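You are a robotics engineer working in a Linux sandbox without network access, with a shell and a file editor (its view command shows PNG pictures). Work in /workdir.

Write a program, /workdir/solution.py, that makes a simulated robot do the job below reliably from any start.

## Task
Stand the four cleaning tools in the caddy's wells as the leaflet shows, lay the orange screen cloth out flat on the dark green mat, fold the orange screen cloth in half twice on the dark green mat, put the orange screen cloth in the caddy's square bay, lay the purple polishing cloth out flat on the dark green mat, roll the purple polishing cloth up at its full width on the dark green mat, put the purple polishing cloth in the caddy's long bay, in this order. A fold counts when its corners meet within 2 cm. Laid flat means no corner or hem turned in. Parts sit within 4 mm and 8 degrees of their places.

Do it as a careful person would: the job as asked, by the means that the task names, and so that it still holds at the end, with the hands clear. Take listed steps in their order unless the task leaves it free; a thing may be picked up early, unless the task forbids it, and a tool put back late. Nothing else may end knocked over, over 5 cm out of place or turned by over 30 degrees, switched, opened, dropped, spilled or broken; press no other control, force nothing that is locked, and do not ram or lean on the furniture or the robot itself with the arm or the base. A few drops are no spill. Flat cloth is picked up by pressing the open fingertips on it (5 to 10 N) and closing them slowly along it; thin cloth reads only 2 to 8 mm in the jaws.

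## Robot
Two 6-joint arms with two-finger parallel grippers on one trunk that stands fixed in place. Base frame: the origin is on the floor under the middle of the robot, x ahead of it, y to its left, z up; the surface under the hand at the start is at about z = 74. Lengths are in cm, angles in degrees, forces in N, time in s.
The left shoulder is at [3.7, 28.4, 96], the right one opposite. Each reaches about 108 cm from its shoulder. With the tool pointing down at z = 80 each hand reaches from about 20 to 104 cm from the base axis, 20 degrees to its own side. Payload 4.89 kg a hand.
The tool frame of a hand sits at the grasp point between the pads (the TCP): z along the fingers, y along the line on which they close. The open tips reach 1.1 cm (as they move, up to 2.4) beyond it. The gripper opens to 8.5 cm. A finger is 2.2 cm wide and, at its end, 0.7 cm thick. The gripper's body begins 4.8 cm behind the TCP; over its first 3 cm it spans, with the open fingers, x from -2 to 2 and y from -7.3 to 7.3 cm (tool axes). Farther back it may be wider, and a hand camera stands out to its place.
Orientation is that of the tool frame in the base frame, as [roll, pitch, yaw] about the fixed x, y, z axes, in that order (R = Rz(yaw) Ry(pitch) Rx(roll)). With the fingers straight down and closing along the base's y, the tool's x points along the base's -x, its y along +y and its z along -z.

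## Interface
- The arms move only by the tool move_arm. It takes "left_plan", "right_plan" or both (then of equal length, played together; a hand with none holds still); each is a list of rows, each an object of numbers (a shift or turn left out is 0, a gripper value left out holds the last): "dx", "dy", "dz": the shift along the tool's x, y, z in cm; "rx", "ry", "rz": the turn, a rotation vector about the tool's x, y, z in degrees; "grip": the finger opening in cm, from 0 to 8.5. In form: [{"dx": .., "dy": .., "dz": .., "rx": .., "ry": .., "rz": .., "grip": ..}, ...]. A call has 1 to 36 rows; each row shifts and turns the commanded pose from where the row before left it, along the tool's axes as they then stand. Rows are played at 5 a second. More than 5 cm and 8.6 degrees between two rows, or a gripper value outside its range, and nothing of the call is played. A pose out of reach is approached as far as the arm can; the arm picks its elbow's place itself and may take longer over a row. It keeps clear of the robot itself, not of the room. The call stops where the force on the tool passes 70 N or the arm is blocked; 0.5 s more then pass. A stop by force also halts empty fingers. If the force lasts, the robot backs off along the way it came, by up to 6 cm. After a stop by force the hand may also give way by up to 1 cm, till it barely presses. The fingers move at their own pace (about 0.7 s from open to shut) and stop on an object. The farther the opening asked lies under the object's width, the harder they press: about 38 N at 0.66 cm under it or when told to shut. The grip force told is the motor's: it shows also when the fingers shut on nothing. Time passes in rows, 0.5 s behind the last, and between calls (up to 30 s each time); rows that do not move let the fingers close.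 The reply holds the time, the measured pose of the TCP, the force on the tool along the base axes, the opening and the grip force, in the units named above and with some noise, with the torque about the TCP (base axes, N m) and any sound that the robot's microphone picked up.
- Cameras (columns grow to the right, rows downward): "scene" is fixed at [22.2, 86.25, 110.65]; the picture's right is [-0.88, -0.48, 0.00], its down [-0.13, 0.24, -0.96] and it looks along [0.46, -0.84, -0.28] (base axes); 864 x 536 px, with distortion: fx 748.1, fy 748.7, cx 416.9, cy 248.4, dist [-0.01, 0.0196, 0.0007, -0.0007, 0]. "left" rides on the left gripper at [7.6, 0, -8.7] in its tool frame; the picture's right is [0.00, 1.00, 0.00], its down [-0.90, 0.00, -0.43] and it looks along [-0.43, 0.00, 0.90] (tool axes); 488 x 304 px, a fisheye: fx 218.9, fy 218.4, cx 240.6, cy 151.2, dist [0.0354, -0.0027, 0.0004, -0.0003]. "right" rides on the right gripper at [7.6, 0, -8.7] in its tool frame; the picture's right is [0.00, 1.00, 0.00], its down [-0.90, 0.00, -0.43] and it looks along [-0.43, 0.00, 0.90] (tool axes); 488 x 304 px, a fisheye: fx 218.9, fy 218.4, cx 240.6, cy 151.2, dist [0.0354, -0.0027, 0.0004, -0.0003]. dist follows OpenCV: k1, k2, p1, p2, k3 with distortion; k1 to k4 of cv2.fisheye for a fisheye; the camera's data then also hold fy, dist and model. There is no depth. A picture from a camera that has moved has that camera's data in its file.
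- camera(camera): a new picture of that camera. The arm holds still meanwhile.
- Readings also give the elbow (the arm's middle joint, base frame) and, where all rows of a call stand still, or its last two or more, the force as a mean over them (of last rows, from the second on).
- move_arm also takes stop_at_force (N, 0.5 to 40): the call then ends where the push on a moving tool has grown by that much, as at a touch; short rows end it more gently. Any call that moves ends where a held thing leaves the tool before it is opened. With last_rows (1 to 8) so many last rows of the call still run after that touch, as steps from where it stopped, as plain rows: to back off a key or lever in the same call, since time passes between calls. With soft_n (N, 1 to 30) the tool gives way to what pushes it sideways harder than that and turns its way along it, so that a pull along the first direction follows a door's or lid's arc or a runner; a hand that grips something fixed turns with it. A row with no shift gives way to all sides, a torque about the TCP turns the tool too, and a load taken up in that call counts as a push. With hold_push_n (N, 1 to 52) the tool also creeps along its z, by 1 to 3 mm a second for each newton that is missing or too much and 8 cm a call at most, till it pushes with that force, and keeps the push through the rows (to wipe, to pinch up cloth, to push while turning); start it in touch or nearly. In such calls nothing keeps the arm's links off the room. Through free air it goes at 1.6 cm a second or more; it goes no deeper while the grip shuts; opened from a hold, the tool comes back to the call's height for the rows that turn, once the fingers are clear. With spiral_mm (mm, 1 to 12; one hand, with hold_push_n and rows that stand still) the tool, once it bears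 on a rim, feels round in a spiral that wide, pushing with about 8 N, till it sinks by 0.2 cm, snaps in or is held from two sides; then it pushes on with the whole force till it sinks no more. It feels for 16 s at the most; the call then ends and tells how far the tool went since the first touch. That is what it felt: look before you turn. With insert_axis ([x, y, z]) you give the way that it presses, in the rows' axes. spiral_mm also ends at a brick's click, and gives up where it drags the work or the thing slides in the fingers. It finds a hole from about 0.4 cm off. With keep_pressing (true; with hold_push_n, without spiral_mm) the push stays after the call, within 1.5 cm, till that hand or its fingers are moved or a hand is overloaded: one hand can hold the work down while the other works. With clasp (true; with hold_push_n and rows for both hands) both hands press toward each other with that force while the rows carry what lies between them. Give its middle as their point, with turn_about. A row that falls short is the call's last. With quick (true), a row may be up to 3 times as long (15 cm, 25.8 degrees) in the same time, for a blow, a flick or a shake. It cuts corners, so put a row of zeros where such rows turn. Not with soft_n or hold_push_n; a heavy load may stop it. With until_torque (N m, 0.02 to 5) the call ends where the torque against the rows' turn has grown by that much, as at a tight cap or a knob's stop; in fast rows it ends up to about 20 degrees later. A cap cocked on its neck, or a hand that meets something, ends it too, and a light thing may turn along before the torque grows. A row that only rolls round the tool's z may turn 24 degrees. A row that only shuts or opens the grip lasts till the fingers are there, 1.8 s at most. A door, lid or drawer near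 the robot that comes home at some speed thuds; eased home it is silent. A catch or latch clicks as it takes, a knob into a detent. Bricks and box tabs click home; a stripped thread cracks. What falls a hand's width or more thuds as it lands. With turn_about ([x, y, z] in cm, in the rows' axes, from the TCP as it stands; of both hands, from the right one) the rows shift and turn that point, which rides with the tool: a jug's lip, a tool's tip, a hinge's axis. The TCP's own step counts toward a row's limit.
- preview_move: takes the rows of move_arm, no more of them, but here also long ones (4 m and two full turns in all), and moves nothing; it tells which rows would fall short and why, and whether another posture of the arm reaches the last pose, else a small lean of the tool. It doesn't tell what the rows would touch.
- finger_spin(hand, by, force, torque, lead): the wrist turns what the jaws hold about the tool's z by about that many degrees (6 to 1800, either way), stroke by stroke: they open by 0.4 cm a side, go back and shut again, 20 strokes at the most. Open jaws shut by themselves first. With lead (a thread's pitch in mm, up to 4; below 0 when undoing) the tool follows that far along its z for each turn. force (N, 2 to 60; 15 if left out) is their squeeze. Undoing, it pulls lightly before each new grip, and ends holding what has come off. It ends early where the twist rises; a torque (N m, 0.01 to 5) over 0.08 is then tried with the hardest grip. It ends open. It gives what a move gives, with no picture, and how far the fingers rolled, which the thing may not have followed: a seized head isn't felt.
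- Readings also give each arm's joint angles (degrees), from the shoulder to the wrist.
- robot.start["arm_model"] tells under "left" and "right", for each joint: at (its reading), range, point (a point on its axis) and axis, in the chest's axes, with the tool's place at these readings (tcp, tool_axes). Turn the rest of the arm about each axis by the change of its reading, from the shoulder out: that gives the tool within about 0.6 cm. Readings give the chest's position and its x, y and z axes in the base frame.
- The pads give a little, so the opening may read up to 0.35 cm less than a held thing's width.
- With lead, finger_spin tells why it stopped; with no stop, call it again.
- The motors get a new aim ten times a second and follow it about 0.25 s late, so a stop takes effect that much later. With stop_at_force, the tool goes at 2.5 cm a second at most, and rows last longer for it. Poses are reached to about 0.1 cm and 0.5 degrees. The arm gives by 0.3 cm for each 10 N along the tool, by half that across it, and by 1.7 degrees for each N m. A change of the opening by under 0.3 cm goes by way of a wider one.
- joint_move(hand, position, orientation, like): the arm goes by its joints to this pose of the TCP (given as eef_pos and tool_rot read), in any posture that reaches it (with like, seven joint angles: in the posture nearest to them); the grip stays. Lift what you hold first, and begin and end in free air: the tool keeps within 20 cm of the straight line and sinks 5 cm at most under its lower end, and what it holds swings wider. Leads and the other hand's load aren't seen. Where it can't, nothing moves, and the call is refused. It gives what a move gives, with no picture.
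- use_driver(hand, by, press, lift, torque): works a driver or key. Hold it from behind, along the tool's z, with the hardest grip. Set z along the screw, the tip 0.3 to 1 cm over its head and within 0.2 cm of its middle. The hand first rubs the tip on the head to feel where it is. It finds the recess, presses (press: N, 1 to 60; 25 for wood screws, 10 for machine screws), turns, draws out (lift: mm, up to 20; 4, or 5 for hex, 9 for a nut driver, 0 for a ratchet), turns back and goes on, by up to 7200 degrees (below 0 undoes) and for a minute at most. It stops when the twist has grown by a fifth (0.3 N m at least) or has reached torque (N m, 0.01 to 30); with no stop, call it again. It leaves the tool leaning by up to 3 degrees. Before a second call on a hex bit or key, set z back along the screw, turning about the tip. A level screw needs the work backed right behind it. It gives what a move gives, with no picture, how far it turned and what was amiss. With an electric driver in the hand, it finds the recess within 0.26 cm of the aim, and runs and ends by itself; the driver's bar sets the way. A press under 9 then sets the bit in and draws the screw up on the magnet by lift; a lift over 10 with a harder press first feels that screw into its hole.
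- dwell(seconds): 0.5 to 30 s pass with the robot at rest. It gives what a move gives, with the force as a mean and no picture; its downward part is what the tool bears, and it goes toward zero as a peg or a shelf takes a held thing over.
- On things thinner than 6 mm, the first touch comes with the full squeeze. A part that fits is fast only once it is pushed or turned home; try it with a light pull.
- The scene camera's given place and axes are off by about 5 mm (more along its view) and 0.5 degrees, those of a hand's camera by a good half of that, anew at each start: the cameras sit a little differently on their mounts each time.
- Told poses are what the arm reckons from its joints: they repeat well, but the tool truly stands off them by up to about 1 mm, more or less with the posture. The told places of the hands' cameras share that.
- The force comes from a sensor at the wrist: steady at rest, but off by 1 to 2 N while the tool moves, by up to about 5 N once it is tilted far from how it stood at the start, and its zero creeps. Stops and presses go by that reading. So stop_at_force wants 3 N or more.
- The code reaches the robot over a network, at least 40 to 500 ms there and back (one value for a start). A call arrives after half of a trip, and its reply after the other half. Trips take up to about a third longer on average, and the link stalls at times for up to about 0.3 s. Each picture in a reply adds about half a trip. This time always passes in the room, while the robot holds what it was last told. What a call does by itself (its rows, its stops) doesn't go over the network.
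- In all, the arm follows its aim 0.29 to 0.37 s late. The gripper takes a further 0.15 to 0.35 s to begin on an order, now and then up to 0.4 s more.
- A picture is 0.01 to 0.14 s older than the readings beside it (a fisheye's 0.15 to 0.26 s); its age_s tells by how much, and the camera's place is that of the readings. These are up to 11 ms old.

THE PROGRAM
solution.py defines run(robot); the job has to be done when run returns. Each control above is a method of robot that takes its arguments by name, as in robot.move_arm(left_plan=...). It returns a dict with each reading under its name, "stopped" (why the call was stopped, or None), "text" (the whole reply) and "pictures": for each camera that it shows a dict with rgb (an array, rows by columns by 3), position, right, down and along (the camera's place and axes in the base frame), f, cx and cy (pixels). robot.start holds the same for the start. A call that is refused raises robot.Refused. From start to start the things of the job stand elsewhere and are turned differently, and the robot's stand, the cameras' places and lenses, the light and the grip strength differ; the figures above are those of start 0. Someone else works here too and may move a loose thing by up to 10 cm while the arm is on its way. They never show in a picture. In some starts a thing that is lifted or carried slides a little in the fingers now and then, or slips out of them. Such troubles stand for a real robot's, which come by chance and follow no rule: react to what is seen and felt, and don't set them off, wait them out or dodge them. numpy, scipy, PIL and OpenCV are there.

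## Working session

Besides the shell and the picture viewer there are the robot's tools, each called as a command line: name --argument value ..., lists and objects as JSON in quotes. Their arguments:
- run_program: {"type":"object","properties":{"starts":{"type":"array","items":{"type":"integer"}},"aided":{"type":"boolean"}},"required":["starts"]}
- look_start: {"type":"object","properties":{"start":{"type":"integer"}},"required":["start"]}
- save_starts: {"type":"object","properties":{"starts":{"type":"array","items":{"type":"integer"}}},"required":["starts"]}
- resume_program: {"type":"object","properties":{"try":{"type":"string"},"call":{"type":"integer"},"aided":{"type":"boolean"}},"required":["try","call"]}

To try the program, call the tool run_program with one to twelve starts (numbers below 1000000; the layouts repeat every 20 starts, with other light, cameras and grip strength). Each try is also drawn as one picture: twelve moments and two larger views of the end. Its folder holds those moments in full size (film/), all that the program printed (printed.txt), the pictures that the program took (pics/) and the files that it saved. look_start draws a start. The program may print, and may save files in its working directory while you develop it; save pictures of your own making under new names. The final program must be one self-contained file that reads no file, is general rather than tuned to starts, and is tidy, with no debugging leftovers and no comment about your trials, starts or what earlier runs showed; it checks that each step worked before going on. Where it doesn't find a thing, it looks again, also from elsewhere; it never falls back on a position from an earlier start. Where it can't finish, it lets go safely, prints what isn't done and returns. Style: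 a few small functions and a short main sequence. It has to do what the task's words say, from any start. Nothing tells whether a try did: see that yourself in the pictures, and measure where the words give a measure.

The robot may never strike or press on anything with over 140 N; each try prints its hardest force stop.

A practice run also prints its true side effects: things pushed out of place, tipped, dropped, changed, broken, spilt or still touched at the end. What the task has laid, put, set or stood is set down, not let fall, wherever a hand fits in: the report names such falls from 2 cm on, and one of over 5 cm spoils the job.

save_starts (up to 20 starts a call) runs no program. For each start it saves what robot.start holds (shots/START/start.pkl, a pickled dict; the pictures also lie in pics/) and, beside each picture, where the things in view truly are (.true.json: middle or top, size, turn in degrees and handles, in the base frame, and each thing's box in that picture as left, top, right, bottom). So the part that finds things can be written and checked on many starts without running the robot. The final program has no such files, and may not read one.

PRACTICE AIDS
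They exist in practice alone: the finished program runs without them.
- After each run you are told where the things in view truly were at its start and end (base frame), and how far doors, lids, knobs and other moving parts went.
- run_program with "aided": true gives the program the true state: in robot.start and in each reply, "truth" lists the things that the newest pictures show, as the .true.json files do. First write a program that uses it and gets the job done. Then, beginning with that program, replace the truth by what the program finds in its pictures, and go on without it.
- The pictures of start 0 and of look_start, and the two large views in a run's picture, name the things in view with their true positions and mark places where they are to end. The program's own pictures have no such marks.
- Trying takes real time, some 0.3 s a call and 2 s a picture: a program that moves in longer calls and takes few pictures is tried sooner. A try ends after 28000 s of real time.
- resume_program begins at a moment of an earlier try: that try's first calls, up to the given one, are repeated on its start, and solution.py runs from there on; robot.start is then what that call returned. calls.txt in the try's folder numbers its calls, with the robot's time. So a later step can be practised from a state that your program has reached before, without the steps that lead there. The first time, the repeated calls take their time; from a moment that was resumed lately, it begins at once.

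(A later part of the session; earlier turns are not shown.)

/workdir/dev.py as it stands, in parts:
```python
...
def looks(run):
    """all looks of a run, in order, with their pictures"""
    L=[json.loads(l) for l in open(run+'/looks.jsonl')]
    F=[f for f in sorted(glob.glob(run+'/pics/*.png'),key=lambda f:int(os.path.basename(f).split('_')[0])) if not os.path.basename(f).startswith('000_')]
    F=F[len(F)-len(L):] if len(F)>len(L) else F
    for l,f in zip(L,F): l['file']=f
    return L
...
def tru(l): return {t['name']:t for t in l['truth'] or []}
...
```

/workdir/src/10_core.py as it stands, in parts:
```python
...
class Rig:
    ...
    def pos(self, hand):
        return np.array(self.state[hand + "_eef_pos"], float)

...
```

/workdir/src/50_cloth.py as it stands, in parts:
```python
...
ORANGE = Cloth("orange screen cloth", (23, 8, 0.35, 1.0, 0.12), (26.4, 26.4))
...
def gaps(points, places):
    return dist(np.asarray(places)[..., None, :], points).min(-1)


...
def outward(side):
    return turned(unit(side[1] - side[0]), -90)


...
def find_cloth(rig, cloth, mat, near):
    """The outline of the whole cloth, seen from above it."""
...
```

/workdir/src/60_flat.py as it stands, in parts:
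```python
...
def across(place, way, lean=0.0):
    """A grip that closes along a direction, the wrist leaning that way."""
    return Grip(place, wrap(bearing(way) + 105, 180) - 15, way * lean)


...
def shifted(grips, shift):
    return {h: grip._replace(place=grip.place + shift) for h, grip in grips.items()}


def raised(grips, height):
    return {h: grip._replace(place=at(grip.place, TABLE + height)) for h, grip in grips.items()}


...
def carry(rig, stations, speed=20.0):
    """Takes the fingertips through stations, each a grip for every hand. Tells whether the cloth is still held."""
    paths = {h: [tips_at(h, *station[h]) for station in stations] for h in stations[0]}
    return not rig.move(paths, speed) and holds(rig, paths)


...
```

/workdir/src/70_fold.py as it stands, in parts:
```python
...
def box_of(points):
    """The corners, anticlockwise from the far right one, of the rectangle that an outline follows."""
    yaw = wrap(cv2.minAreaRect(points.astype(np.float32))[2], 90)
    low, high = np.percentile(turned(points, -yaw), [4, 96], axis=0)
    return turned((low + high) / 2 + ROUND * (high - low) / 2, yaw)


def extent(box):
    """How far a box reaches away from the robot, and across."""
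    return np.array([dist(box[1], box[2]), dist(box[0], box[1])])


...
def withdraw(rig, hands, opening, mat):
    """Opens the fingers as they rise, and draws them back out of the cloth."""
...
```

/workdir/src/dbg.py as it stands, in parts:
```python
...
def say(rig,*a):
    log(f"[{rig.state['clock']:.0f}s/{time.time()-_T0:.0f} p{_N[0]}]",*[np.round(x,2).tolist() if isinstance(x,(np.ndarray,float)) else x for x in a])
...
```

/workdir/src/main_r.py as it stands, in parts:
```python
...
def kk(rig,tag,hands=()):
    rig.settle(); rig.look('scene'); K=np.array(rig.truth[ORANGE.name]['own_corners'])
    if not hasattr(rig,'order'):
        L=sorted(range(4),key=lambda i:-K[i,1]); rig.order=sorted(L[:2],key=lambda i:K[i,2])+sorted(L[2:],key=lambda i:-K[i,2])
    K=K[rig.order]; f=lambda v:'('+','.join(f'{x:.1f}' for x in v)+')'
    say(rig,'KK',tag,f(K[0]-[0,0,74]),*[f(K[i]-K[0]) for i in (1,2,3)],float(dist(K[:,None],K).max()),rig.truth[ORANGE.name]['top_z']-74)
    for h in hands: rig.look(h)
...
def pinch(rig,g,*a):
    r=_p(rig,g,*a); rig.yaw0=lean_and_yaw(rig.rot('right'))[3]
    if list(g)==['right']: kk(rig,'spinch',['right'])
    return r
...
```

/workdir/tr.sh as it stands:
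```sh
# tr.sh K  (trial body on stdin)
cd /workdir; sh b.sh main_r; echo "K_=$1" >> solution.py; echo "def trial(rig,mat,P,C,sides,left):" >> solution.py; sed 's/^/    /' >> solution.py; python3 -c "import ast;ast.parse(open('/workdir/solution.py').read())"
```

```bash
cd /workdir && cat src/main_r.py src/dbg.py && cat rl.sh && cat lc.py
```

```text
PATIENCE=690
def kk(rig,tag,hands=()):
    rig.settle(); rig.look('scene'); K=np.array(rig.truth[ORANGE.name]['own_corners'])
    if not hasattr(rig,'order'):
        L=sorted(range(4),key=lambda i:-K[i,1]); rig.order=sorted(L[:2],key=lambda i:K[i,2])+sorted(L[2:],key=lambda i:-K[i,2])
    K=K[rig.order]; f=lambda v:'('+','.join(f'{x:.1f}' for x in v)+')'
    say(rig,'KK',tag,f(K[0]-[0,0,74]),*[f(K[i]-K[0]) for i in (1,2,3)],float(dist(K[:,None],K).max()),rig.truth[ORANGE.name]['top_z']-74)
    for h in hands: rig.look(h)
def side_view(rig,place):
    look_from(rig,'right',place+[-17,-1],11,0,-35); 
def carry_fold(rig,sides,hem,share,tilt,rest,short,lean=2.4,outer=0.8,see=None):
    def grip_on(edge,shift,lean=0.0): return across(edge[0]+share*(edge[1]-edge[0])+out*shift,out,lean)
    out,way=outward(sides[3]),dist(sides[3].mean(0),sides[1].mean(0))
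    pinch(rig,{'left':grip_on(sides[3],(outer-hem)/2,lean)},hem+outer,out); kk(rig,'pinch',['left'])
    start,g=fingertip(rig,'left')[:2],grip_on(sides[1][::-1],short)
    arc=((0,1.5),(0.15,0.2*way),(0.4,0.33*way),(0.6,0.33*way),(0.95,0.16*way),(1,rest))
    carry(rig,[{'left':Grip(at(start+(g.place-start)*s,TABLE+h),g.yaw,-out*tilt*s)} for s,h in arc],speed=8); kk(rig,'held',HANDS)
def pin_stroke(rig,pin,way,lean,opening=7.5):
    if touch(rig,{'left':across(pin+way*SLIT/2,way,-lean)},SLIT): slide_fingers(rig,['left'],way,opening,6)
    kk(rig,'stroked',HANDS); lift_off(rig,['left'],8)
def main(robot):
    rig,mat,rig.caddy=resume(robot,K_); rig.cloth=ORANGE.name
    P=find_cloth(rig,ORANGE,mat,work_place(ORANGE,mat)); C=np.array([sharp_corner(P,c) for c in box_of(P)]); sides=sides_of(C); kk(rig,'f1')
    trial(rig,mat,P,C,sides,outward(sides[1]))
def kb(rig,tag):
    rig.settle(); rig.look('right'); K=np.array(rig.truth[ORANGE.name]['own_corners'])[rig.order]; f=lambda v:'('+','.join(f'{x:.1f}' for x in v)+')'
    yaw=lean_and_yaw(rig.rot('right'))[3]-rig.yaw0 if tag=='over' else bearing(rig.ahead)+90
    K=np.c_[turned(K[:,:2]-placed(rig.caddy,SQUARE_BAY.middle),-yaw),K[:,2]-FLOOR]
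    say(rig,'KB',tag,f(K[0]),*[f(K[i]-K[0]) for i in (1,2,3)],float(dist(K[:,None],K).max()),rig.truth[ORANGE.name]['top_z']-FLOOR)
_p=pinch
def pinch(rig,g,*a):
    r=_p(rig,g,*a); rig.yaw0=lean_and_yaw(rig.rot('right'))[3]
    if list(g)==['right']: kk(rig,'spinch',['right'])
    return r
def snap(rig,c,tag=''):
    rig.settle(); kk(rig,tag) if tag=='over' else rig.look('scene')
    if tag in('over','landed','felt') and rig.pos('right')[1]<-15 and rig.pos('right')[2]<104 and hasattr(rig,'yaw0') and rig.pos('left')[1]>35: kb(rig,tag)
def stow(rig,mat,**v):
    VAR.update(v); P=find_cloth(rig,ORANGE,mat,rig.pos('left')[:2]-[0,6]); say(rig,'box',extent(box_of(P)),gaps(P,box_of(P))); park(rig,'left',mat); stow_packet(rig,P,rig.caddy,mat)
def stow5(rig,mat,opening,shift=0.0,force=4):
    P=find_cloth(rig,ORANGE,mat,rig.pos('left')[:2]-[0,6]); box=box_of(P); say(rig,'box',extent(box),gaps(P,box)); park(rig,'left',mat); caddy=rig.caddy
    d=unit(box[0]-box[2]); mid=placed(caddy,SQUARE_BAY.middle); yaw=bearing(d)
    goal=max((Grip(mid+heading(y)*shift,y) for y in wrap(caddy.yaw+45+np.arange(4)*90)),key=lambda g:ease([g._replace(place=at(g.place,FLOOR))],caddy))
    g={'right':Grip(box.mean(0)+d*shift,yaw)}; rig.ahead=heading(goal.yaw-45)
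    pinch(rig,g,opening)
    carry(rig,[raised(g,10)],speed=8); kk(rig,'up',['right'])
    carry(rig,[raised(g,22),raised({'right':goal},22),raised({'right':goal},7)],speed=12); carry(rig,[raised({'right':goal},1.0)],speed=5); kb(rig,'landed')
    slide_fingers(rig,['right'],(0,0),opening,force); lift_off(rig,['right']); kb(rig,'set'); rig.look('scene')
def stow2(rig,mat,inner,outer=-0.8):
    P=find_cloth(rig,ORANGE,mat,rig.pos('left')[:2]-[0,6]); box=box_of(P); say(rig,'box',extent(box),gaps(P,box)); park(rig,'left',mat); caddy=rig.caddy
    out=unit(box[0]-box[2]); hang=19-inner
    path=[(-17,29,0),(-17,hang+0.8,0)]+[(-11+x*(hang-3.5),2.3+z*(hang-3.5),0) for x,z in ((0,1),(0.55,0.8),(0.93,0.42))]+[(hang-12.5,3.5,0),(hang-9.8,2,0),(hang-9.3,0.8,0)]
    rig.ahead=trail_in(rig,across(box[0]-out*(outer+inner)/2,out,17/(inner-outer)),inner-outer,out,out,path,caddy,SQUARE_BAY,(45,135))
    kb(rig,'landed'); rig.look('scene'); withdraw(rig,['right'],3,mat); kb(rig,'set'); rig.look('scene')
def main(robot):
    rig,mat,rig.caddy=resume(robot,K_); rig.cloth=ORANGE.name
    P=find_cloth(rig,ORANGE,mat,work_place(ORANGE,mat)); C=np.array([sharp_corner(P,c) for c in box_of(P)]); sides=sides_of(C); kk(rig,'f1')
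    try: trial(rig,mat,P,C,sides,outward(sides[1]))
    except Failed as e: say(rig,e)

# ---- DEV ONLY
import time, pickle, json
_T0=time.time()
def log(*a):
    with open('log.txt','a') as o: print(*a,file=o)
_move,_look=Rig.play,Rig.look
def _m(self,rows,**o):
    r=_move(self,rows,**o)
    if r and 'as much as was asked' not in r: log('   STOP',self.state['clock'],r)
    for l in self.state['text'].split('\n'):
        if not l.startswith(('clock','left_','right_','chest','left joints','right joints','stopped','stops so far')): log('   TXT',self.state['clock'],l[:250])
    return r
Rig.play=_m
_N=[0]
def _l(self,hand):
    if hand!="scene": self.settle()
    r=self.robot.camera(camera=hand); p=r['pictures'][hand]
    if r.get('truth'):
        self.truth=getattr(self,'truth',{}); self.truth.update({t['name']:t for t in r['truth']})
    import sys
    f=sys._getframe(1); names=[]
    while f and len(names)<4:
        if not f.f_code.co_name.startswith('<'): names.append(f.f_code.co_name)
        f=f.f_back
    with open('looks.jsonl','a') as o:
        o.write(json.dumps(dict(n=_N[0],cloth=getattr(self,'cloth',''),hand=hand,clock=self.state['clock'],by=names,position=[float(x) for x in p['position']],mount=[float(x) for x in self.mount.get(hand,[])],width=self.state.get(hand+'_grip_width'),pos=self.state.get(hand+'_eef_pos'),rot=self.state.get(hand+'_tool_rot'),truth=r.get('truth')))+'\n')
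    _N[0]+=1
    return View(p,self.mount[hand],Pose(self.pos(hand),self.rot(hand),self.width(hand))) if hand!='scene' else None
Rig.look=_l
def say(rig,*a):
    log(f"[{rig.state['clock']:.0f}s/{time.time()-_T0:.0f} p{_N[0]}]",*[np.round(x,2).tolist() if isinstance(x,(np.ndarray,float)) else x for x in a])
def init_truth(rig):
    rig.truth={t['name']:t for t in rig.robot.start.get('truth',[])}
def terr(rig,name,p):
    t=getattr(rig,'truth',{}).get(name)
    return '' if not t else f"true-est {np.round(np.array(t['centre'][:2])-p[:2],2)} z {t.get('foot_top_z')} tilt {t.get('tilt')}"
def tcloth(rig,c):
    t=getattr(rig,'truth',{}).get(c.name)
    if not t: return ''
    K=np.array(t['own_corners']); return f"T {np.round(dist(K,np.roll(K,1,0)),1)} top {t['top_z']-74:.1f} open {t['lies_open']}"
job=run
def run(robot):
    try: main(robot)
    except Exception:
        import traceback; log('CRASH',traceback.format_exc())
LIMIT=[9999]
STATE={}
FOLD_SLACK=[1.5]
SNAPS=[True]
def snap(rig,c,tag=''):
    if not SNAPS[0]: return
    rig.cloth=c.name; rig.settle(); rig.look('scene'); t=getattr(rig,'truth',{}).get(c.name)
    say(rig,'SNAP',tag,*((np.array(t['own_corners']),t['top_z']) if t else ()),[rig.width(h) for h in HANDS])
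def tfold(rig):
    t=getattr(rig,'truth',{}).get(ORANGE.name)
    if not t: return ''
    K=np.array(t['own_corners']); D=np.sort(dist(K[:,None],K)[np.triu_indices(4,1)]); return f"TF {np.round(D,1)} top {t['top_z']-74:.1f}"
def resume(robot,k):
    rig=Rig(robot); m,mat,cad=STATE[k]; rig.mount={h:np.array(v) for h,v in m.items()}; mat=Frame(np.array(mat[0]),mat[1]); ROOM['wall']=mat.centre[1]-TO_WALL
    return rig,mat,Frame(np.array(cad[0]),cad[1])
VAR={'least':0.2,'felt':9,'inner':5}
def peek(rig,c,tag,hands=HANDS):
    if not SNAPS[0]: return
    snap(rig,c,tag)
    for h in hands: rig.look(h); say(rig,'PEEK',tag)
CAD=[(68.2,-45,48),(79.8,-43.9,26),(73.5,-53.9,-83),(65,-50.5,-11),(78.3,-47,3),(81.5,-47.1,-174),(56.6,-46.6,-126),(61,-35.4,-109),(62.7,-36.7,-172),(72.6,-38.5,42),(77.5,-52,75),(78.9,-41,-127),(73.7,-50.7,-88),(70.4,-39.9,13),(67,-48.9,-104),(67,-50.6,-172),(59.9,-47.3,106),(67.1,-54,70),(72.4,-34.1,-95),(57.8,-54,-96)]
def which(caddy): return int(np.argmin(dist(np.array(CAD)*[1,1,.3],[*caddy.centre,caddy.yaw*.3])))
def thang(rig,c):
    t=getattr(rig,'truth',{}).get(c.name)
    return np.sort(fingertip(rig,'left')[2]-np.array(t['own_corners'])[:,2]) if t else ''
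cd /workdir; d=$(ls -d runs/[0-9]* | sort | tail -1); grep -v -e TXT -e FEEL $d/log.txt | sed 's/^\[[^]]* p/[/' | cut -c1-220
import sys,re
from dev import *
S=lib()
# lc.py RUN tags: per cycle corner offsets by layer in the packet's frame (x towards crease 1, y towards loose side)
f=lambda v:'('+','.join(f'{x:.1f}' for x in v)+')'
for run in sorted(glob.glob(f'runs/{sys.argv[1]}_*'),key=lambda d:int(d.split('start')[1])):
  L={l['n']:l for l in looks(run)}; var='';pin=''; order=None
  for line in open(run+'/log.txt'):
    m=re.match(r'\[(\d+)s/\d+ p(\d+)\] (.*)',line)
    if not m: continue
    n=int(m[2])-1; r=m[3]
    if r.startswith('VAR'): var=eval(r[4:])
    if r.startswith('pinched'): pin=r[8:].split('] ')[0]+']'
    if r.startswith('AHEAD'): ahead=float(r[6:])
    t=tru(L[n]).get(S.ORANGE.name) if n in L and L[n]['cloth']==S.ORANGE.name else None
    if not t: continue
    K=np.array(t['own_corners'])
    if r.startswith('FLAT'): F=K; order=None
    tag=(r.split()+[''])[1] if r.startswith(('ACT','SNAP')) else 'FELT' if r.startswith('FELT') else ''
    if tag=='folded' and order is None:
        fw=np.sign(t['centre'][0]-K[:,0].mean()); order=[int(np.argmax((F-F.mean(0))[:,:2]@(np.array(d)*[fw,1]))) for d in ((1,1),(-1,1),(-1,-1),(1,-1))]
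        G=F[order]; head=f"{run[-2:]} fw{fw:+.0f} diag {S.dist(G[1],G[3])-S.dist(G[0],G[2]):.1f} z{f(G[:,2]-74.1)}"
    if tag in sys.argv[2].split(','):
        K=K[order]; sp=f"{S.dist(K[:,None,:2],K[:,:2]).max():.1f}/{S.dist(K[:,None],K).max():.1f}"; ex=r[11:].split(']')[0] if tag=='FELT' else pin
        if S.dist(K[0],K[3])>22 and S.dist(K[1],K[2])>22: print(head,n,'L',f((K[1]-K[0])*[fw,1,1]),'R',f((K[2]-K[3])*[fw,1,1]))
        elif tag in('folded',) or L[n]['hand']=='left': print('  ',n,tag[:4],*[f((K[i]-K[0])*[fw,1,1]) for i in (1,2,3)],sp,ex)
        else:
            cad=S.Frame(*pickle.load(open(run+'/state.pkl','rb'))[2]); mid=S.placed(cad,S.SQUARE_BAY.middle)
            K=np.c_[S.turned(K[:,:2]-mid,-ahead+S.bearing([fw,-1]))*[fw,1],K[:,2]-74.4]
            print('      ',n,tag[:4],f(K[0]),'|',*[f(K[i]-K[0]) for i in (1,2,3)],sp,ex,var.get('inner') if tag=='bay' and var else '')
```

```bash
cd /workdir && python3 lc.py 036 folded 2>&1 | head -80; grep -n "def fold" -A32 old/src036/70_fold.py | sed -n 1,70p
```

```text
t0 fw+1 diag -0.9 z(0.0,1.6,0.0,0.0) 45 L (1.9,0.6,1.9) R (-0.8,1.5,-0.1)
   47 fold (-9.1,-3.8,0.0) (-9.1,-2.5,0.3) (-4.3,-12.1,0.3) 12.8/12.8 [0.84]
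t0 fw+1 diag 1.4 z(0.0,0.0,1.2,1.0) 68 L (-1.2,-0.2,0.2) R (0.1,1.3,1.9)
   70 fold (-1.7,1.3,0.0) (-1.7,5.3,2.1) (-0.5,2.3,0.5) 5.6/5.9 [0.32]
t0 fw+1 diag 1.3 z(0.9,0.0,0.2,1.3) 82 L (0.1,0.9,-0.1) R (-0.8,1.2,0.6)
   84 fold (-2.6,2.7,0.4) (-1.9,1.8,1.0) (-0.6,0.2,-0.1) 3.7/3.8 [0.35]
t1 fw+1 diag -1.2 z(0.4,0.0,1.8,0.8) 59 L (-0.4,-1.3,0.1) R (0.3,-0.4,1.9)
   61 fold (-0.4,2.9,0.4) (-0.4,0.6,1.8) (-0.3,0.3,0.1) 2.9/3.0 [0.4]
t5 fw+1 diag 1.6 z(1.4,0.0,0.0,0.5) 62 L (-0.4,0.3,0.4) R (-1.1,1.2,-0.1)
   64 fold (-1.9,1.5,-0.9) (-0.3,0.4,0.0) (1.0,-0.8,-0.3) 3.7/3.7 [0.29]
11 fw+1 diag -0.9 z(0.0,0.8,0.4,0.0) 46 L (-0.3,-0.6,0.9) R (0.3,-0.7,0.5)
   48 fold (-1.1,3.9,0.0) (-1.4,1.6,0.5) (-1.3,1.7,0.0) 4.1/4.1 [0.26]
11 fw+1 diag 0.4 z(0.0,0.0,0.0,0.5) 86 L (-0.3,-0.3,0.1) R (-0.1,0.7,0.1)
   88 fold (-6.2,-4.2,0.4) (-8.0,-1.8,0.0) (3.1,-9.6,0.4) 13.6/13.6 [0.79]
12 fw+1 diag 1.0 z(0.0,0.0,1.5,0.0) 53 L (1.1,0.3,0.0) R (-0.4,1.2,1.3)
   55 fold (0.2,2.0,0.2) (-1.8,0.3,2.0) (-2.4,0.2,0.1) 3.2/3.2 [0.48]
12 fw+1 diag 1.6 z(0.0,0.5,0.0,0.5) 87 L (-0.3,0.8,0.7) R (-1.0,1.1,0.0)
   89 fold (-2.6,1.3,0.0) (-1.7,1.7,0.4) (-0.6,-0.1,0.3) 2.9/2.9 [0.33]
13 fw+1 diag 0.8 z(0.0,0.0,0.9,0.0) 47 L (0.3,-0.4,0.2) R (0.7,0.5,0.3)
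   49 fold (0.0,0.6,-0.2) (1.7,0.7,0.9) (0.7,-0.3,0.8) 1.8/2.0 [0.43]
13 fw+1 diag 0.3 z(0.2,0.5,0.1,0.4) 82 L (-0.2,0.4,1.1) R (-0.3,0.2,0.5)
   84 fold (-2.0,1.8,-0.2) (-3.4,1.9,0.2) (-2.7,0.2,-0.2) 3.9/3.9 [0.89]
15 fw+1 diag 0.2 z(0.3,0.7,0.2,0.8) 77 L (-1.0,-0.9,1.0) R (-0.2,-0.5,0.3)
   79 fold (-0.8,3.6,-0.1) (-1.1,0.3,0.4) (-0.1,-0.1,0.2) 3.8/3.8 [0.84]
16 fw+1 diag -0.4 z(0.0,0.0,0.7,0.0) 48 L (-0.3,0.0,0.1) R (-0.2,0.6,1.3)
   50 fold (-6.7,-5.0,1.1) (-8.4,-3.0,1.7) (-3.1,-11.5,0.4) 11.9/11.9 [1.05]
16 fw+1 diag 1.1 z(0.2,0.0,0.3,0.3) 67 L (-0.1,0.6,0.1) R (-0.9,0.9,0.4)
   69 fold (-1.2,1.2,-0.1) (0.7,0.6,0.7) (1.4,-0.7,-0.3) 3.2/3.2 [0.43]
17 fw+1 diag -1.2 z(0.0,0.0,1.3,0.0) 55 L (-0.2,-0.5,0.1) R (-0.8,0.0,1.4)
   57 fold (-0.5,1.6,0.3) (0.2,1.1,2.0) (0.7,0.1,0.5) 1.9/2.3 [0.44]
18 fw+1 diag -1.1 z(0.0,0.0,0.2,0.0) 48 L (-0.2,-1.0,0.0) R (-0.2,-0.6,0.2)
   50 fold (-0.6,1.9,0.0) (-0.9,1.3,1.2) (0.7,-0.3,0.3) 2.6/2.6 [0.33]
18 fw+1 diag 0.0 z(0.2,0.8,0.0,0.0) 97 L (-0.4,-1.1,0.9) R (0.4,0.9,0.2)
   99 fold (-0.8,2.0,-0.2) (-1.3,1.6,-0.2) (0.0,-0.6,-0.1) 2.7/2.7 [0.29]
19 fw+1 diag -0.6 z(0.0,0.0,1.0,0.0) 44 L (-0.2,-0.4,0.1) R (0.3,-0.1,0.6)
   46 fold (-0.6,1.0,-0.1) (-0.1,0.0,1.2) (-0.4,-0.3,0.6) 1.3/1.7 [0.41]
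19 fw+1 diag 0.1 z(0.3,0.0,0.0,0.0) 62 L (-0.3,0.1,0.3) R (-0.4,0.5,0.1)
   64 fold (-6.2,6.5,-0.3) (-3.9,3.7,-0.3) (2.7,2.7,0.1) 9.7/9.7 [0.41]
19 fw+1 diag -1.5 z(0.0,0.0,0.5,0.0) 78 L (-0.8,-0.4,-0.6) R (-0.2,-0.9,0.6)
   80 fold (-0.8,2.0,0.1) (-1.5,1.4,1.0) (0.5,-0.6,0.7) 2.9/3.0 [0.29]
18:def folded_to(points, size, slack):
19-    """Whether the outline is a full rectangle of that size, with no layer sticking out by more than slack."""
20-    box = box_of(points)
21-    excess = extent(box) - size
22-    return excess.min() > -1.2 and excess.max() < slack and gaps(points, box).max() < slack + 0.5
23-
24-
25-def is_packet(points):
26-    return folded_to(points, (HALF, HALF), FOLD_SLACK[0])
27-
28-
29-def is_roll(points):
30-    thickness, width = extent(box_of(points))
31-    return thickness < 8.2 and abs(width - PURPLE.size[1] - 1) < 3.2
32-
33-
34-def withdraw(rig, hands, opening, mat):
35-    """Opens the fingers as they rise, and draws them back out of the cloth."""
36-    if max(fingertip(rig, h)[2] for h in hands) > TABLE + 5:
37-        return put_down(rig, hands, mat)
38-    rig.move({h: [Pose(rig.pos(h) + UP * opening * 0.35, grip=opening), Pose(), Pose(),
39-                  Pose(rig.pos(h) + UP * opening * 0.5 + rig.rot(h).apply([0, 0, -3.5]))] for h in hands}, speed=6)
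40-    lift_off(rig, hands, 8)
41-
42-
43:def fold(rig, grips, opening, out, tilt, mat):
44-    """Lifts the cloth by its middle, so that its halves hang against each other, and lays it down, crease towards out."""
45-    hang = HALF - opening / 2
46-    way = ((0, hang + 2.5, 0), (-16, hang + 1.5, 0), (-6, hang - 2, 0), (0.5, 5.5, 0), (4, 2.5, tilt / 2), (5.5, 1.0, tilt))
47-    if pinch(rig, grips, opening):
48-        if len(grips) == 1: carry(rig, [raised(grips, hang + 2.5)], speed=10); snap(rig, ORANGE, 'hang2')  #DEV
49-        carry(rig, [{h: Grip(at(g.place + out * ahead, TABLE + height), g.yaw, g.lean + out * lean) for h, g in grips.items()}
50-                    for ahead, height, lean in way], speed=10)
51-    withdraw(rig, grips, 3, mat)
52-
53-
54-def first_fold(rig, sides, mat):
55-    out = outward(sides[0])
56-    crease = (sides[0][::-1] + sides[2]) / 2 - out * 0.2
57-    fold(rig, pair_of_grips(*crease + np.outer([3.5, -3.5], unit(crease[1] - crease[0]))), 3.4, out, 0, mat)
58-
59-
60-def second_fold(rig, sides, mat):
61-    out = unit(outward(sides[1]) - outward(sides[3]) + 2 * turned(outward(sides[2]), -90))
62-    fold(rig, {"left": across(sides.mean((0, 1)), out)}, VAR['open'], out, VAR['tilt'], mat)
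63-
64-
65:def fold_twice(rig, points, mat):
66-    """Folds the flat cloth in half and in half again. Gives the packet's outline, or None if it is untidy."""
67-    size = ORANGE.size
68-    for halve, halved in ((first_fold, (HALF, 2 * HALF)), (second_fold, (HALF, HALF))):
69-        for _ in range(3):
70-            halve(rig, sides_of(np.array([sharp_corner(points, corner) for corner in box_of(points)])), mat)
71-            points = find_cloth(rig, ORANGE, mat, middle_of(points))
72-            say(rig, 'ACT', 'folded', extent(box_of(points)), gaps(points, box_of(points)), tfold(rig))  #DEV
73-            if not folded_to(points, size, 2.5):
74-                break
75-        if not folded_to(points, halved, FOLD_SLACK[0]):
76-            return None
77-        size = halved
78-    return points
79-
80-
81-def swing(rig, grips, shift, tilt, rest, peak=0.35):
82-    """Carries what the hands have pinched over the cloth, tipping the wrists that way. Tells whether it is still held."""
83-    starts, length = {h: fingertip(rig, h)[:2] for h in grips}, np.linalg.norm(shift)
84-    return carry(rig, [{h: Grip(at(starts[h] + shift * s, TABLE + rest + peak * length * max(np.sin(np.pi * s), 0) ** 0.7), g.yaw,
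85-                                np.multiply(g.lean, 1 - s) + unit(shift) * tilt * s) for h, g in grips.items()}
86-                       for s in (0.05, 0.15, 0.3, 0.5, 0.7, 0.85, 0.95, 1)], speed=10)
87-
```

```bash
cd /workdir && python3 - <<'E'
from dev import *
L=looks('runs/048_start22')
for l in L[::-1]:
    t=tru(l)
    if 'orange screen cloth' in t:
        print(t['orange screen cloth']); break
E
ls runs/048_start22; cat runs/048_start22/*.txt | grep -i -e cloth | tail -5 | cut -c1-600
```

```text
{'name': 'orange screen cloth', 'centre': [64.0, 0.2, 74.3], 'corners': [[76.6, -11.4, 75.2], [75.5, 14.3, 74.4], [51.7, 12.0, 74.1], [52.0, -13.5, 74.1]], 'top_z': 75.2, 'own_corners': [[52.0, -13.5, 74.1], [76.6, -11.4, 75.2], [75.5, 14.3, 74.4], [51.8, 10.7, 74.1]], 'lies_open': 0.95}
calls.txt
film
film.png
log.txt
looks.jsonl
pics
printed.txt
solution.py
state.pkl
[1407s/2356 p106] Failed: the orange screen cloth would not lie flat
Stopped, because the orange screen cloth would not lie flat. Not done: standing the tools in their wells; folding and stowing the orange cloth; rolling and stowing the purple cloth.
```

```bash
cd /workdir && cat >> src/main_r.py <<'E'
def ridge(rig,mat,sides,d,opening,hang,side=-1,see=True):
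    far=outward(sides[0]); out=outward(sides[1])*side
    g={'left':across(sides[0].mean(0)-far*d,out)}
    pinch(rig,g,opening); kk(rig,'pinch',['left'])
    carry(rig,[raised(g,hang+3)],speed=8); kk(rig,'up',['left'])
    way=((-16,hang+2),(-16,hang),(-6,hang*.7),(1,hang*.42),(5,2.5),(7,1.0))
    carry(rig,[raised(shifted(g,out*a-far*(6-d)),h) for a,h in way],speed=9); kk(rig,'down',['left'])
    withdraw(rig,['left'],3,mat); P=find_cloth(rig,ORANGE,mat,rig.pos('left')[:2]-out*6); kk(rig,'f2'); say(rig,'box',extent(box_of(P)),gaps(P,box_of(P)))
E
sh tr.sh 18 <<'E'
ridge(rig,mat,sides,1.5,5,16)
E
cat zv.py tv.py
```

```text
import sys
from dev import *
# zv.py [run] : crops round the orange cloth of all looks in the last run
S=lib(); run=sorted(glob.glob('runs/[0-9]*'))[-1] if len(sys.argv)<2 or sys.argv[1]=='-' else glob.glob('runs/'+sys.argv[1]+'*')[0]
hands=sys.argv[2].split(',') if len(sys.argv)>2 else ('scene','left'); ims=[];lab=[]; K=None
sel=eval(sys.argv[3]) if len(sys.argv)>3 else range(2,99)
for l in looks(run):
    t=tru(l).get(os.environ.get('C',S.ORANGE.name))
    if t: K=np.array(t['own_corners']); c=np.array(t['centre'])
    if K is None or l['hand'] not in hands or l['n'] not in sel: continue
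    p=load(l['file']); c3=np.array([c[0],c[1],max(c[2],75.5)]); m=proj(p,c3); h=float(os.environ.get('H',10))*p['f']/np.linalg.norm(c3-p['position'])
    M=np.array([[h/150,0,m[0]-h],[0,h/150,m[1]-h*0.7]]); ims.append(cv2.warpAffine(p['rgb'],M,(300,210),flags=cv2.WARP_INVERSE_MAP|cv2.INTER_CUBIC)); lab.append(l['n'])
sheet(ims,4,labels=lab)
from dev import *
import sys
S=lib(); run=sorted(glob.glob('runs/[0-9]*'))[-1]; L=[l for l in looks(run) if 'find_cloth' in l['by']]; C=S.PURPLE if 'P' in sys.argv else S.ORANGE
sheet([cloth_top(S,l,C,C.size[0]/2+3,C.size[0]/200) for l in L],5,labels=[l['n'] for l in L])
```

resume_program --try "036_start18" --call 207 --aided true

```text
start 18: the program ran to its end; ended at 455 s after 24 calls; force stops 0; side effects: none; picture: runs/049_start18/film.png
truly, at the start (base frame, cm): cleaning caddy middle [72.4, -34.1, 75.7], turned -95.0 degrees; swab tube middle [77.5, -6.0, 78.2], turned -124.0 degrees; screen cleaner bottle middle [65.3, -13.0, 80.2], turned 72.0 degrees; keyboard brush middle [70.7, -16.0, 80.0], turned -90.0 degrees; air blower middle [92.1, -14.9, 80.3], turned 2.0 degrees; orange screen cloth middle [67.4, 43.4, 76.1], its own corners [[70.4, 44.3, 74.1], [72.1, 36.3, 74.1], [69.4, 31.6, 76.4], [56.5, 50.1, 74.2]], 33% lying open; dark green mat top [74.8, 7.0, 74.0], turned -90.0 degrees; caddy's square bay top [66.4, -29.3, 74.4], turned -95.0 degrees; purple polishing cloth middle [90.8, 45.7, 75.9], its own corners [[86.8, 42.5, 74.1], [91.2, 36.1, 76.7], [98.4, 41.6, 74.1], [89.6, 49.5, 80.1]], 30% lying open; caddy's long bay top [71.6, -42.8, 74.4], turned -95.0 degrees
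truly, at the end (base frame, cm): cleaning caddy middle [72.3, -33.9, 75.7], turned -94.0 degrees; swab tube middle [78.1, -28.0, 78.6], turned -121.0 degrees; screen cleaner bottle middle [85.4, -25.0, 80.6], turned 76.0 degrees; keyboard brush middle [77.5, -36.3, 80.4], turned -90.0 degrees; air blower middle [84.2, -32.7, 80.7], turned 12.0 degrees; orange screen cloth middle [76.0, 2.0, 74.9], its own corners [[73.3, 11.9, 74.3], [69.8, 8.7, 74.1], [76.0, 8.5, 74.2], [77.6, 10.5, 74.1]], 27% lying open; dark green mat top [74.8, 7.0, 74.0], turned -90.0 degrees; caddy's square bay top [66.2, -29.2, 74.4], turned -94.0 degrees; purple polishing cloth middle [90.8, 45.7, 75.9], its own corners [[86.8, 42.5, 74.1], [91.2, 36.1, 76.7], [98.4, 41.6, 74.1], [89.6, 49.5, 80.1]], 30% lying open; caddy's long bay top [71.6, -42.6, 74.4], turned -94.0 degrees; leaflet middle [109.9, -20.9, 87.3], turned -88.0 degrees
```

```bash
cd /workdir && sh rl.sh
```

```text
[2] KK f1 (70.5,16.0,0.4) (-0.2,-1.0,0.0) (0.6,-26.9,0.4) (0.8,-26.3,0.2) 26.91 1.3
[2] pinched [0.84] [0.18]
[3] KK pinch (71.9,16.0,0.4) (-0.2,-1.1,0.0) (1.3,-26.5,0.4) (1.0,-26.1,0.1) 26.53 2.0
[5] KK up (78.0,5.3,2.6) (-2.3,-0.5,2.0) (1.8,-4.3,1.5) (2.2,-4.1,0.9) 5.87 19.9
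[7] KK down (73.3,11.8,0.3) (-3.5,-3.3,-0.2) (2.7,-3.2,0.0) (4.3,-1.3,-0.2) 8.05 2.6
[10] KK f2 (73.3,11.9,0.3) (-3.5,-3.2,-0.2) (2.7,-3.4,-0.1) (4.3,-1.4,-0.2) 8.0 2.6
[10] box [14.92, 14.77] [1.25, 2.27, 1.16, 3.23]
```

```bash
cd /workdir && H=14 python3 zv.py - scene,left "range(0,12)"
```

```text
(no output)
```

View /workdir/v/a.png

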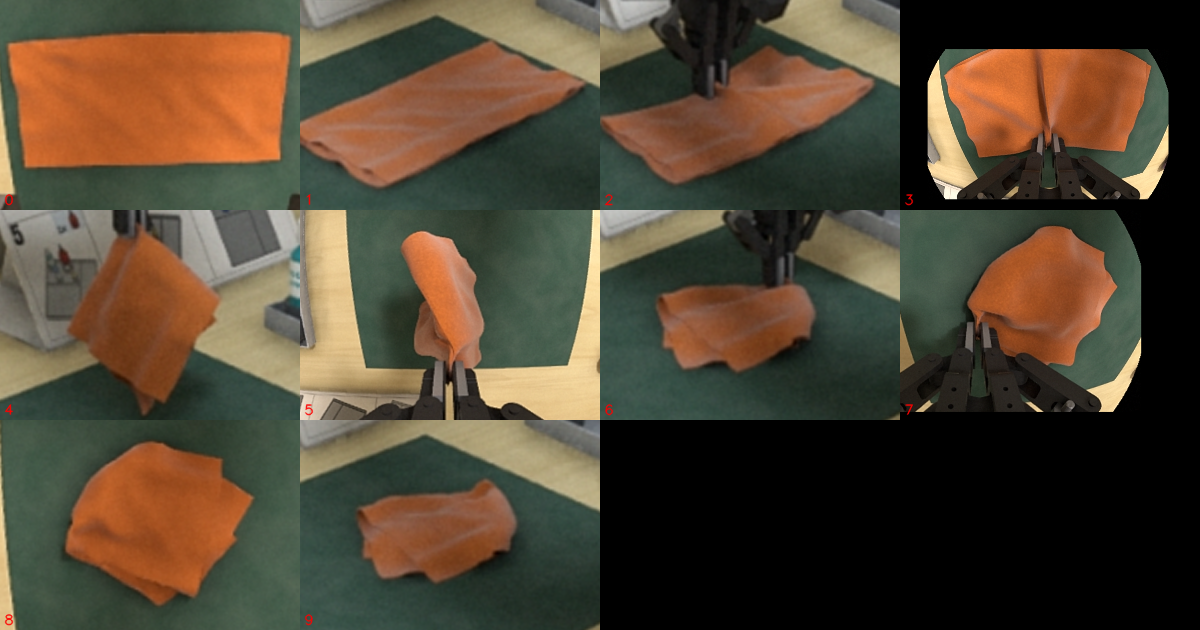

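```bash
cd /workdir && python3 lc.py 048 folded,bay 2>&1 | cut -c1-120
```

```text
21 fw+1 diag 2.6 z(1.7,0.9,0.0,0.4) 67 L (-0.2,0.8,1.2) R (-0.5,0.9,0.0)
   68 fold (-0.2,0.7,0.7) (0.2,0.7,0.9) (0.2,-0.5,1.8) 1.3/1.9 [0.84]
       74 bay (-9.6,1.9,2.9) | (0.8,0.6,1.1) (4.2,6.0,-2.4) (4.5,4.5,-1.8) 7.3/7.7 [0.31] 5
22 fw+1 diag 1.0 z(1.3,0.5,0.0,1.0) 44 L (-0.1,0.3,0.8) R (-0.5,0.4,0.4)
   45 fold (-0.2,0.2,0.6) (0.4,1.1,2.4) (1.0,-4.7,1.6) 5.8/5.9 [0.85]
       51 bay (-9.5,1.2,2.7) | (0.6,2.1,-0.3) (1.9,2.7,0.5) (2.0,2.5,0.8) 3.3/3.3 [0.35] 4.2
22 fw+1 diag 0.7 z(0.0,0.0,0.1,0.0) 67 L (-1.2,-0.8,-0.1) R (0.1,-0.3,0.2)
   68 fold (-1.1,-0.8,-0.2) (-0.3,1.3,1.3) (-0.5,-0.5,1.0) 2.2/2.7 [0.4]
       74 bay (-6.8,5.0,0.3) | (-0.7,-0.5,0.5) (0.7,0.8,0.6) (0.4,0.2,0.6) 1.9/1.9 [0.35] 5
23 fw+1 diag 0.6 z(0.0,0.1,0.2,0.4) 45 L (0.1,0.2,0.2) R (0.0,-0.1,0.2)
   46 fold (0.0,0.2,0.2) (0.4,1.5,0.4) (-0.1,-0.2,1.7) 1.8/2.2 [0.44]
       52 bay (-6.0,6.5,0.2) | (0.1,0.3,0.2) (0.8,1.3,0.1) (-0.4,-0.5,1.0) 2.1/2.3 [0.36] 4.2
24 fw-1 diag 0.1 z(0.1,0.0,0.1,0.5) 45 L (-0.1,-0.5,0.1) R (0.1,0.1,0.6)
   46 fold (-0.1,-0.5,0.1) (3.2,1.2,1.1) (1.4,-1.4,4.2) 3.7/4.6 [0.41]
       52 bay (-8.6,3.0,1.6) | (0.2,0.4,0.0) (0.4,2.0,-0.2) (0.3,0.1,0.4) 2.1/2.1 [0.41] 5
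24 fw-1 diag 0.3 z(0.0,0.0,0.1,0.0) 71 L (0.4,0.6,0.0) R (-0.7,0.6,0.2)
   72 fold (0.5,0.4,0.0) (1.3,1.4,1.3) (2.0,0.9,1.7) 2.2/2.8 [0.44]
       78 bay (-8.8,2.1,2.8) | (-0.2,1.2,-0.1) (0.4,3.0,-0.5) (0.2,2.1,-0.5) 3.1/3.1 [0.41] 4.2
26 fw-1 diag -0.8 z(0.0,0.3,0.6,0.7) 45 L (-0.8,-0.6,0.5) R (-1.0,0.4,1.7)
   46 fold (-0.7,-0.6,0.6) (1.4,1.9,0.5) (1.1,-0.2,1.4) 3.3/3.3 [0.87]
       52 bay (-6.1,6.2,0.1) | (-0.2,0.9,0.4) (-0.5,0.6,1.4) (-1.0,-0.5,1.5) 1.6/2.0 [0.36] 4.2
26 fw+1 diag 0.8 z(0.4,0.1,1.1,0.0) 67 L (-0.3,-0.3,0.5) R (0.0,0.8,0.9)
   68 fold (-0.3,-0.3,0.3) (0.2,0.4,1.1) (0.2,-2.1,2.2) 2.5/3.0 [0.39]
       74 bay (-9.3,-0.7,3.9) | (0.4,1.4,0.3) (0.5,3.8,-1.5) (0.8,2.3,-1.3) 3.8/4.1 [0.39] 5
26 fw+1 diag 0.4 z(0.7,0.0,0.9,0.0) 89 L (-2.0,2.8,0.0) R (-0.4,0.8,1.1)
   90 fold (-1.6,4.3,0.0) (-1.1,4.1,0.1) (-0.6,3.8,0.7) 4.6/4.6 [0.39]
       96 bay (-7.7,8.0,0.1) | (1.9,0.5,2.0) (2.9,0.6,2.1) (2.4,-0.1,1.7) 3.0/3.6 [0.28] 4.2
27 fw-1 diag 0.4 z(0.0,1.5,0.9,1.4) 49 L (-0.0,-1.2,1.6) R (2.3,0.3,1.2)
   50 fold (-0.0,-1.0,1.4) (2.7,0.1,0.4) (0.3,-2.8,3.1) 3.8/4.6 [0.48]
       56 bay (-8.5,1.2,3.6) | (1.5,2.3,-1.0) (3.1,5.7,-3.5) (2.0,3.6,-0.5) 6.5/7.4 [0.32] 4.2
   90 fold (-0.3,0.0,0.1) (0.8,-21.1,0.4) (0.6,-26.5,-0.7) 26.5/26.5 [0.19, 0.16]
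   91 fold (-0.3,0.0,0.1) (1.0,-3.5,-0.5) (0.8,-1.7,2.6) 3.7/3.8 [0.32]
       97 bay (-8.8,4.3,3.3) | (0.0,0.9,0.0) (2.3,-0.6,-2.8) (1.8,-1.2,-1.5) 2.7/3.9 [0.38] 5
28 fw+1 diag -0.1 z(0.0,0.0,0.3,0.3) 59 L (-2.2,0.2,-0.4) R (-0.7,-0.6,0.4)
   60 fold (-2.2,0.1,-0.4) (-2.4,0.1,1.3) (-1.9,-2.5,1.4) 3.1/3.4 [0.46]
       66 bay (-8.7,1.5,2.3) | (-1.4,0.9,1.0) (0.1,3.5,-0.9) (1.2,0.5,-0.5) 3.5/3.6 [0.34] 5
28 fw+1 diag -0.0 z(0.0,1.1,0.0,1.2) 90 L (-0.1,-0.2,0.7) R (0.4,-0.1,0.8)
   91 fold (-0.1,-0.1,0.3) (1.2,1.0,0.6) (0.7,-1.2,1.2) 2.3/2.3 [0.46]
       97 bay (-8.2,0.1,3.7) | (0.2,1.6,0.0) (0.6,3.8,-1.8) (0.8,3.3,-1.7) 3.8/4.2 [0.42] 4.2
29 fw+1 diag 1.3 z(0.6,0.1,1.3,0.1) 54 L (-0.2,0.8,0.1) R (-1.5,1.8,1.2)
   55 fold (-0.3,0.6,0.1) (5.8,-0.7,0.5) (3.3,0.9,2.4) 6.2/6.2 [0.31]
       61 bay (-6.8,7.1,0.4) | (0.9,0.7,-0.3) (7.2,-2.1,0.1) (5.6,0.9,1.5) 7.5/7.5 [0.39] 5
29 fw+1 diag -0.2 z(0.4,0.0,1.2,0.5) 104 L (-0.4,-1.5,0.3) R (1.9,-1.4,1.1)
   105 fold (-0.6,-1.5,0.3) (3.6,1.5,0.4) (0.9,-1.1,0.7) 5.2/5.2 [0.31]
       111 bay (-9.0,0.3,4.6) | (0.2,0.1,0.0) (5.3,8.3,-4.5) (2.1,4.8,-3.8) 9.8/10.8 [0.36] 4.2
30 fw+1 diag 1.3 z(0.8,0.1,0.0,0.0) 46 L (-1.1,1.6,0.7) R (-0.3,0.5,0.1)
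   47 fold (-1.3,1.4,0.6) (-1.2,2.1,1.3) (-1.0,1.6,2.0) 2.4/2.7 [0.52]
       53 bay (-8.7,4.0,2.3) | (0.1,1.6,-1.2) (0.5,1.6,-0.2) (0.1,0.9,0.0) 1.7/2.0 [0.52] 4.2
33 fw+1 diag 0.7 z(0.0,0.0,0.0,2.0) 63 L (-0.4,0.5,0.1) R (1.5,0.5,0.0)
   64 fold (-0.4,0.4,0.2) (1.7,0.5,1.7) (2.6,-2.2,3.3) 4.0/5.0 [0.46]
       70 bay (-8.5,4.3,1.4) | (0.7,1.8,-0.2) (3.6,2.9,0.2) (5.8,0.7,0.3) 5.9/5.9 [0.34] 5
34 fw+1 diag 1.3 z(0.2,0.3,0.0,0.0) 47 L (2.1,1.0,0.5) R (0.4,1.0,0.5)
   48 fold (2.0,1.1,0.7) (2.5,1.6,0.9) (2.2,1.0,1.8) 3.0/3.1 [0.6]
       54 bay (-8.9,4.9,2.3) | (1.9,2.0,-1.7) (4.7,3.4,-1.8) (4.0,2.9,-1.6) 5.8/6.1 [0.28] 4.2
34 fw+1 diag 2.5 z(0.0,0.3,0.0,0.0) 77 L (-0.3,0.5,0.5) R (0.8,2.0,0.0)
   78 fold (-0.1,0.5,0.7) (1.7,-0.1,1.5) (0.7,1.1,1.7) 1.9/2.3 [0.32]
       84 bay (-8.7,0.3,2.9) | (-0.0,2.3,-0.1) (1.9,2.9,-1.3) (1.1,3.2,-0.7) 3.5/3.7 [0.52] 5
34 fw-1 diag 2.8 z(0.0,0.0,0.0,0.0) 102 L (2.1,2.9,-0.2) R (0.4,2.1,-1.6)
   103 fold (2.0,2.9,-0.3) (2.7,0.3,0.6) (3.3,2.1,-0.1) 3.9/3.9 [0.32]
       109 bay (-8.2,3.6,1.0) | (2.8,3.0,-0.9) (2.4,1.2,0.0) (2.2,2.1,-0.7) 4.1/4.2 [0.52] 4.2
37 fw+1 diag 2.1 z(0.0,0.2,0.1,1.0) 48 L (-1.0,1.3,0.2) R (0.4,0.4,0.4)
   49 fold (-1.0,1.2,0.1) (-0.8,1.7,0.4) (-0.9,-0.8,2.6) 2.5/3.3 [0.33]
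       55 bay (-7.5,2.7,1.6) | (0.2,3.2,-1.3) (2.5,4.8,-0.6) (2.3,3.1,0.0) 5.4/5.4 [0.33] 5
```

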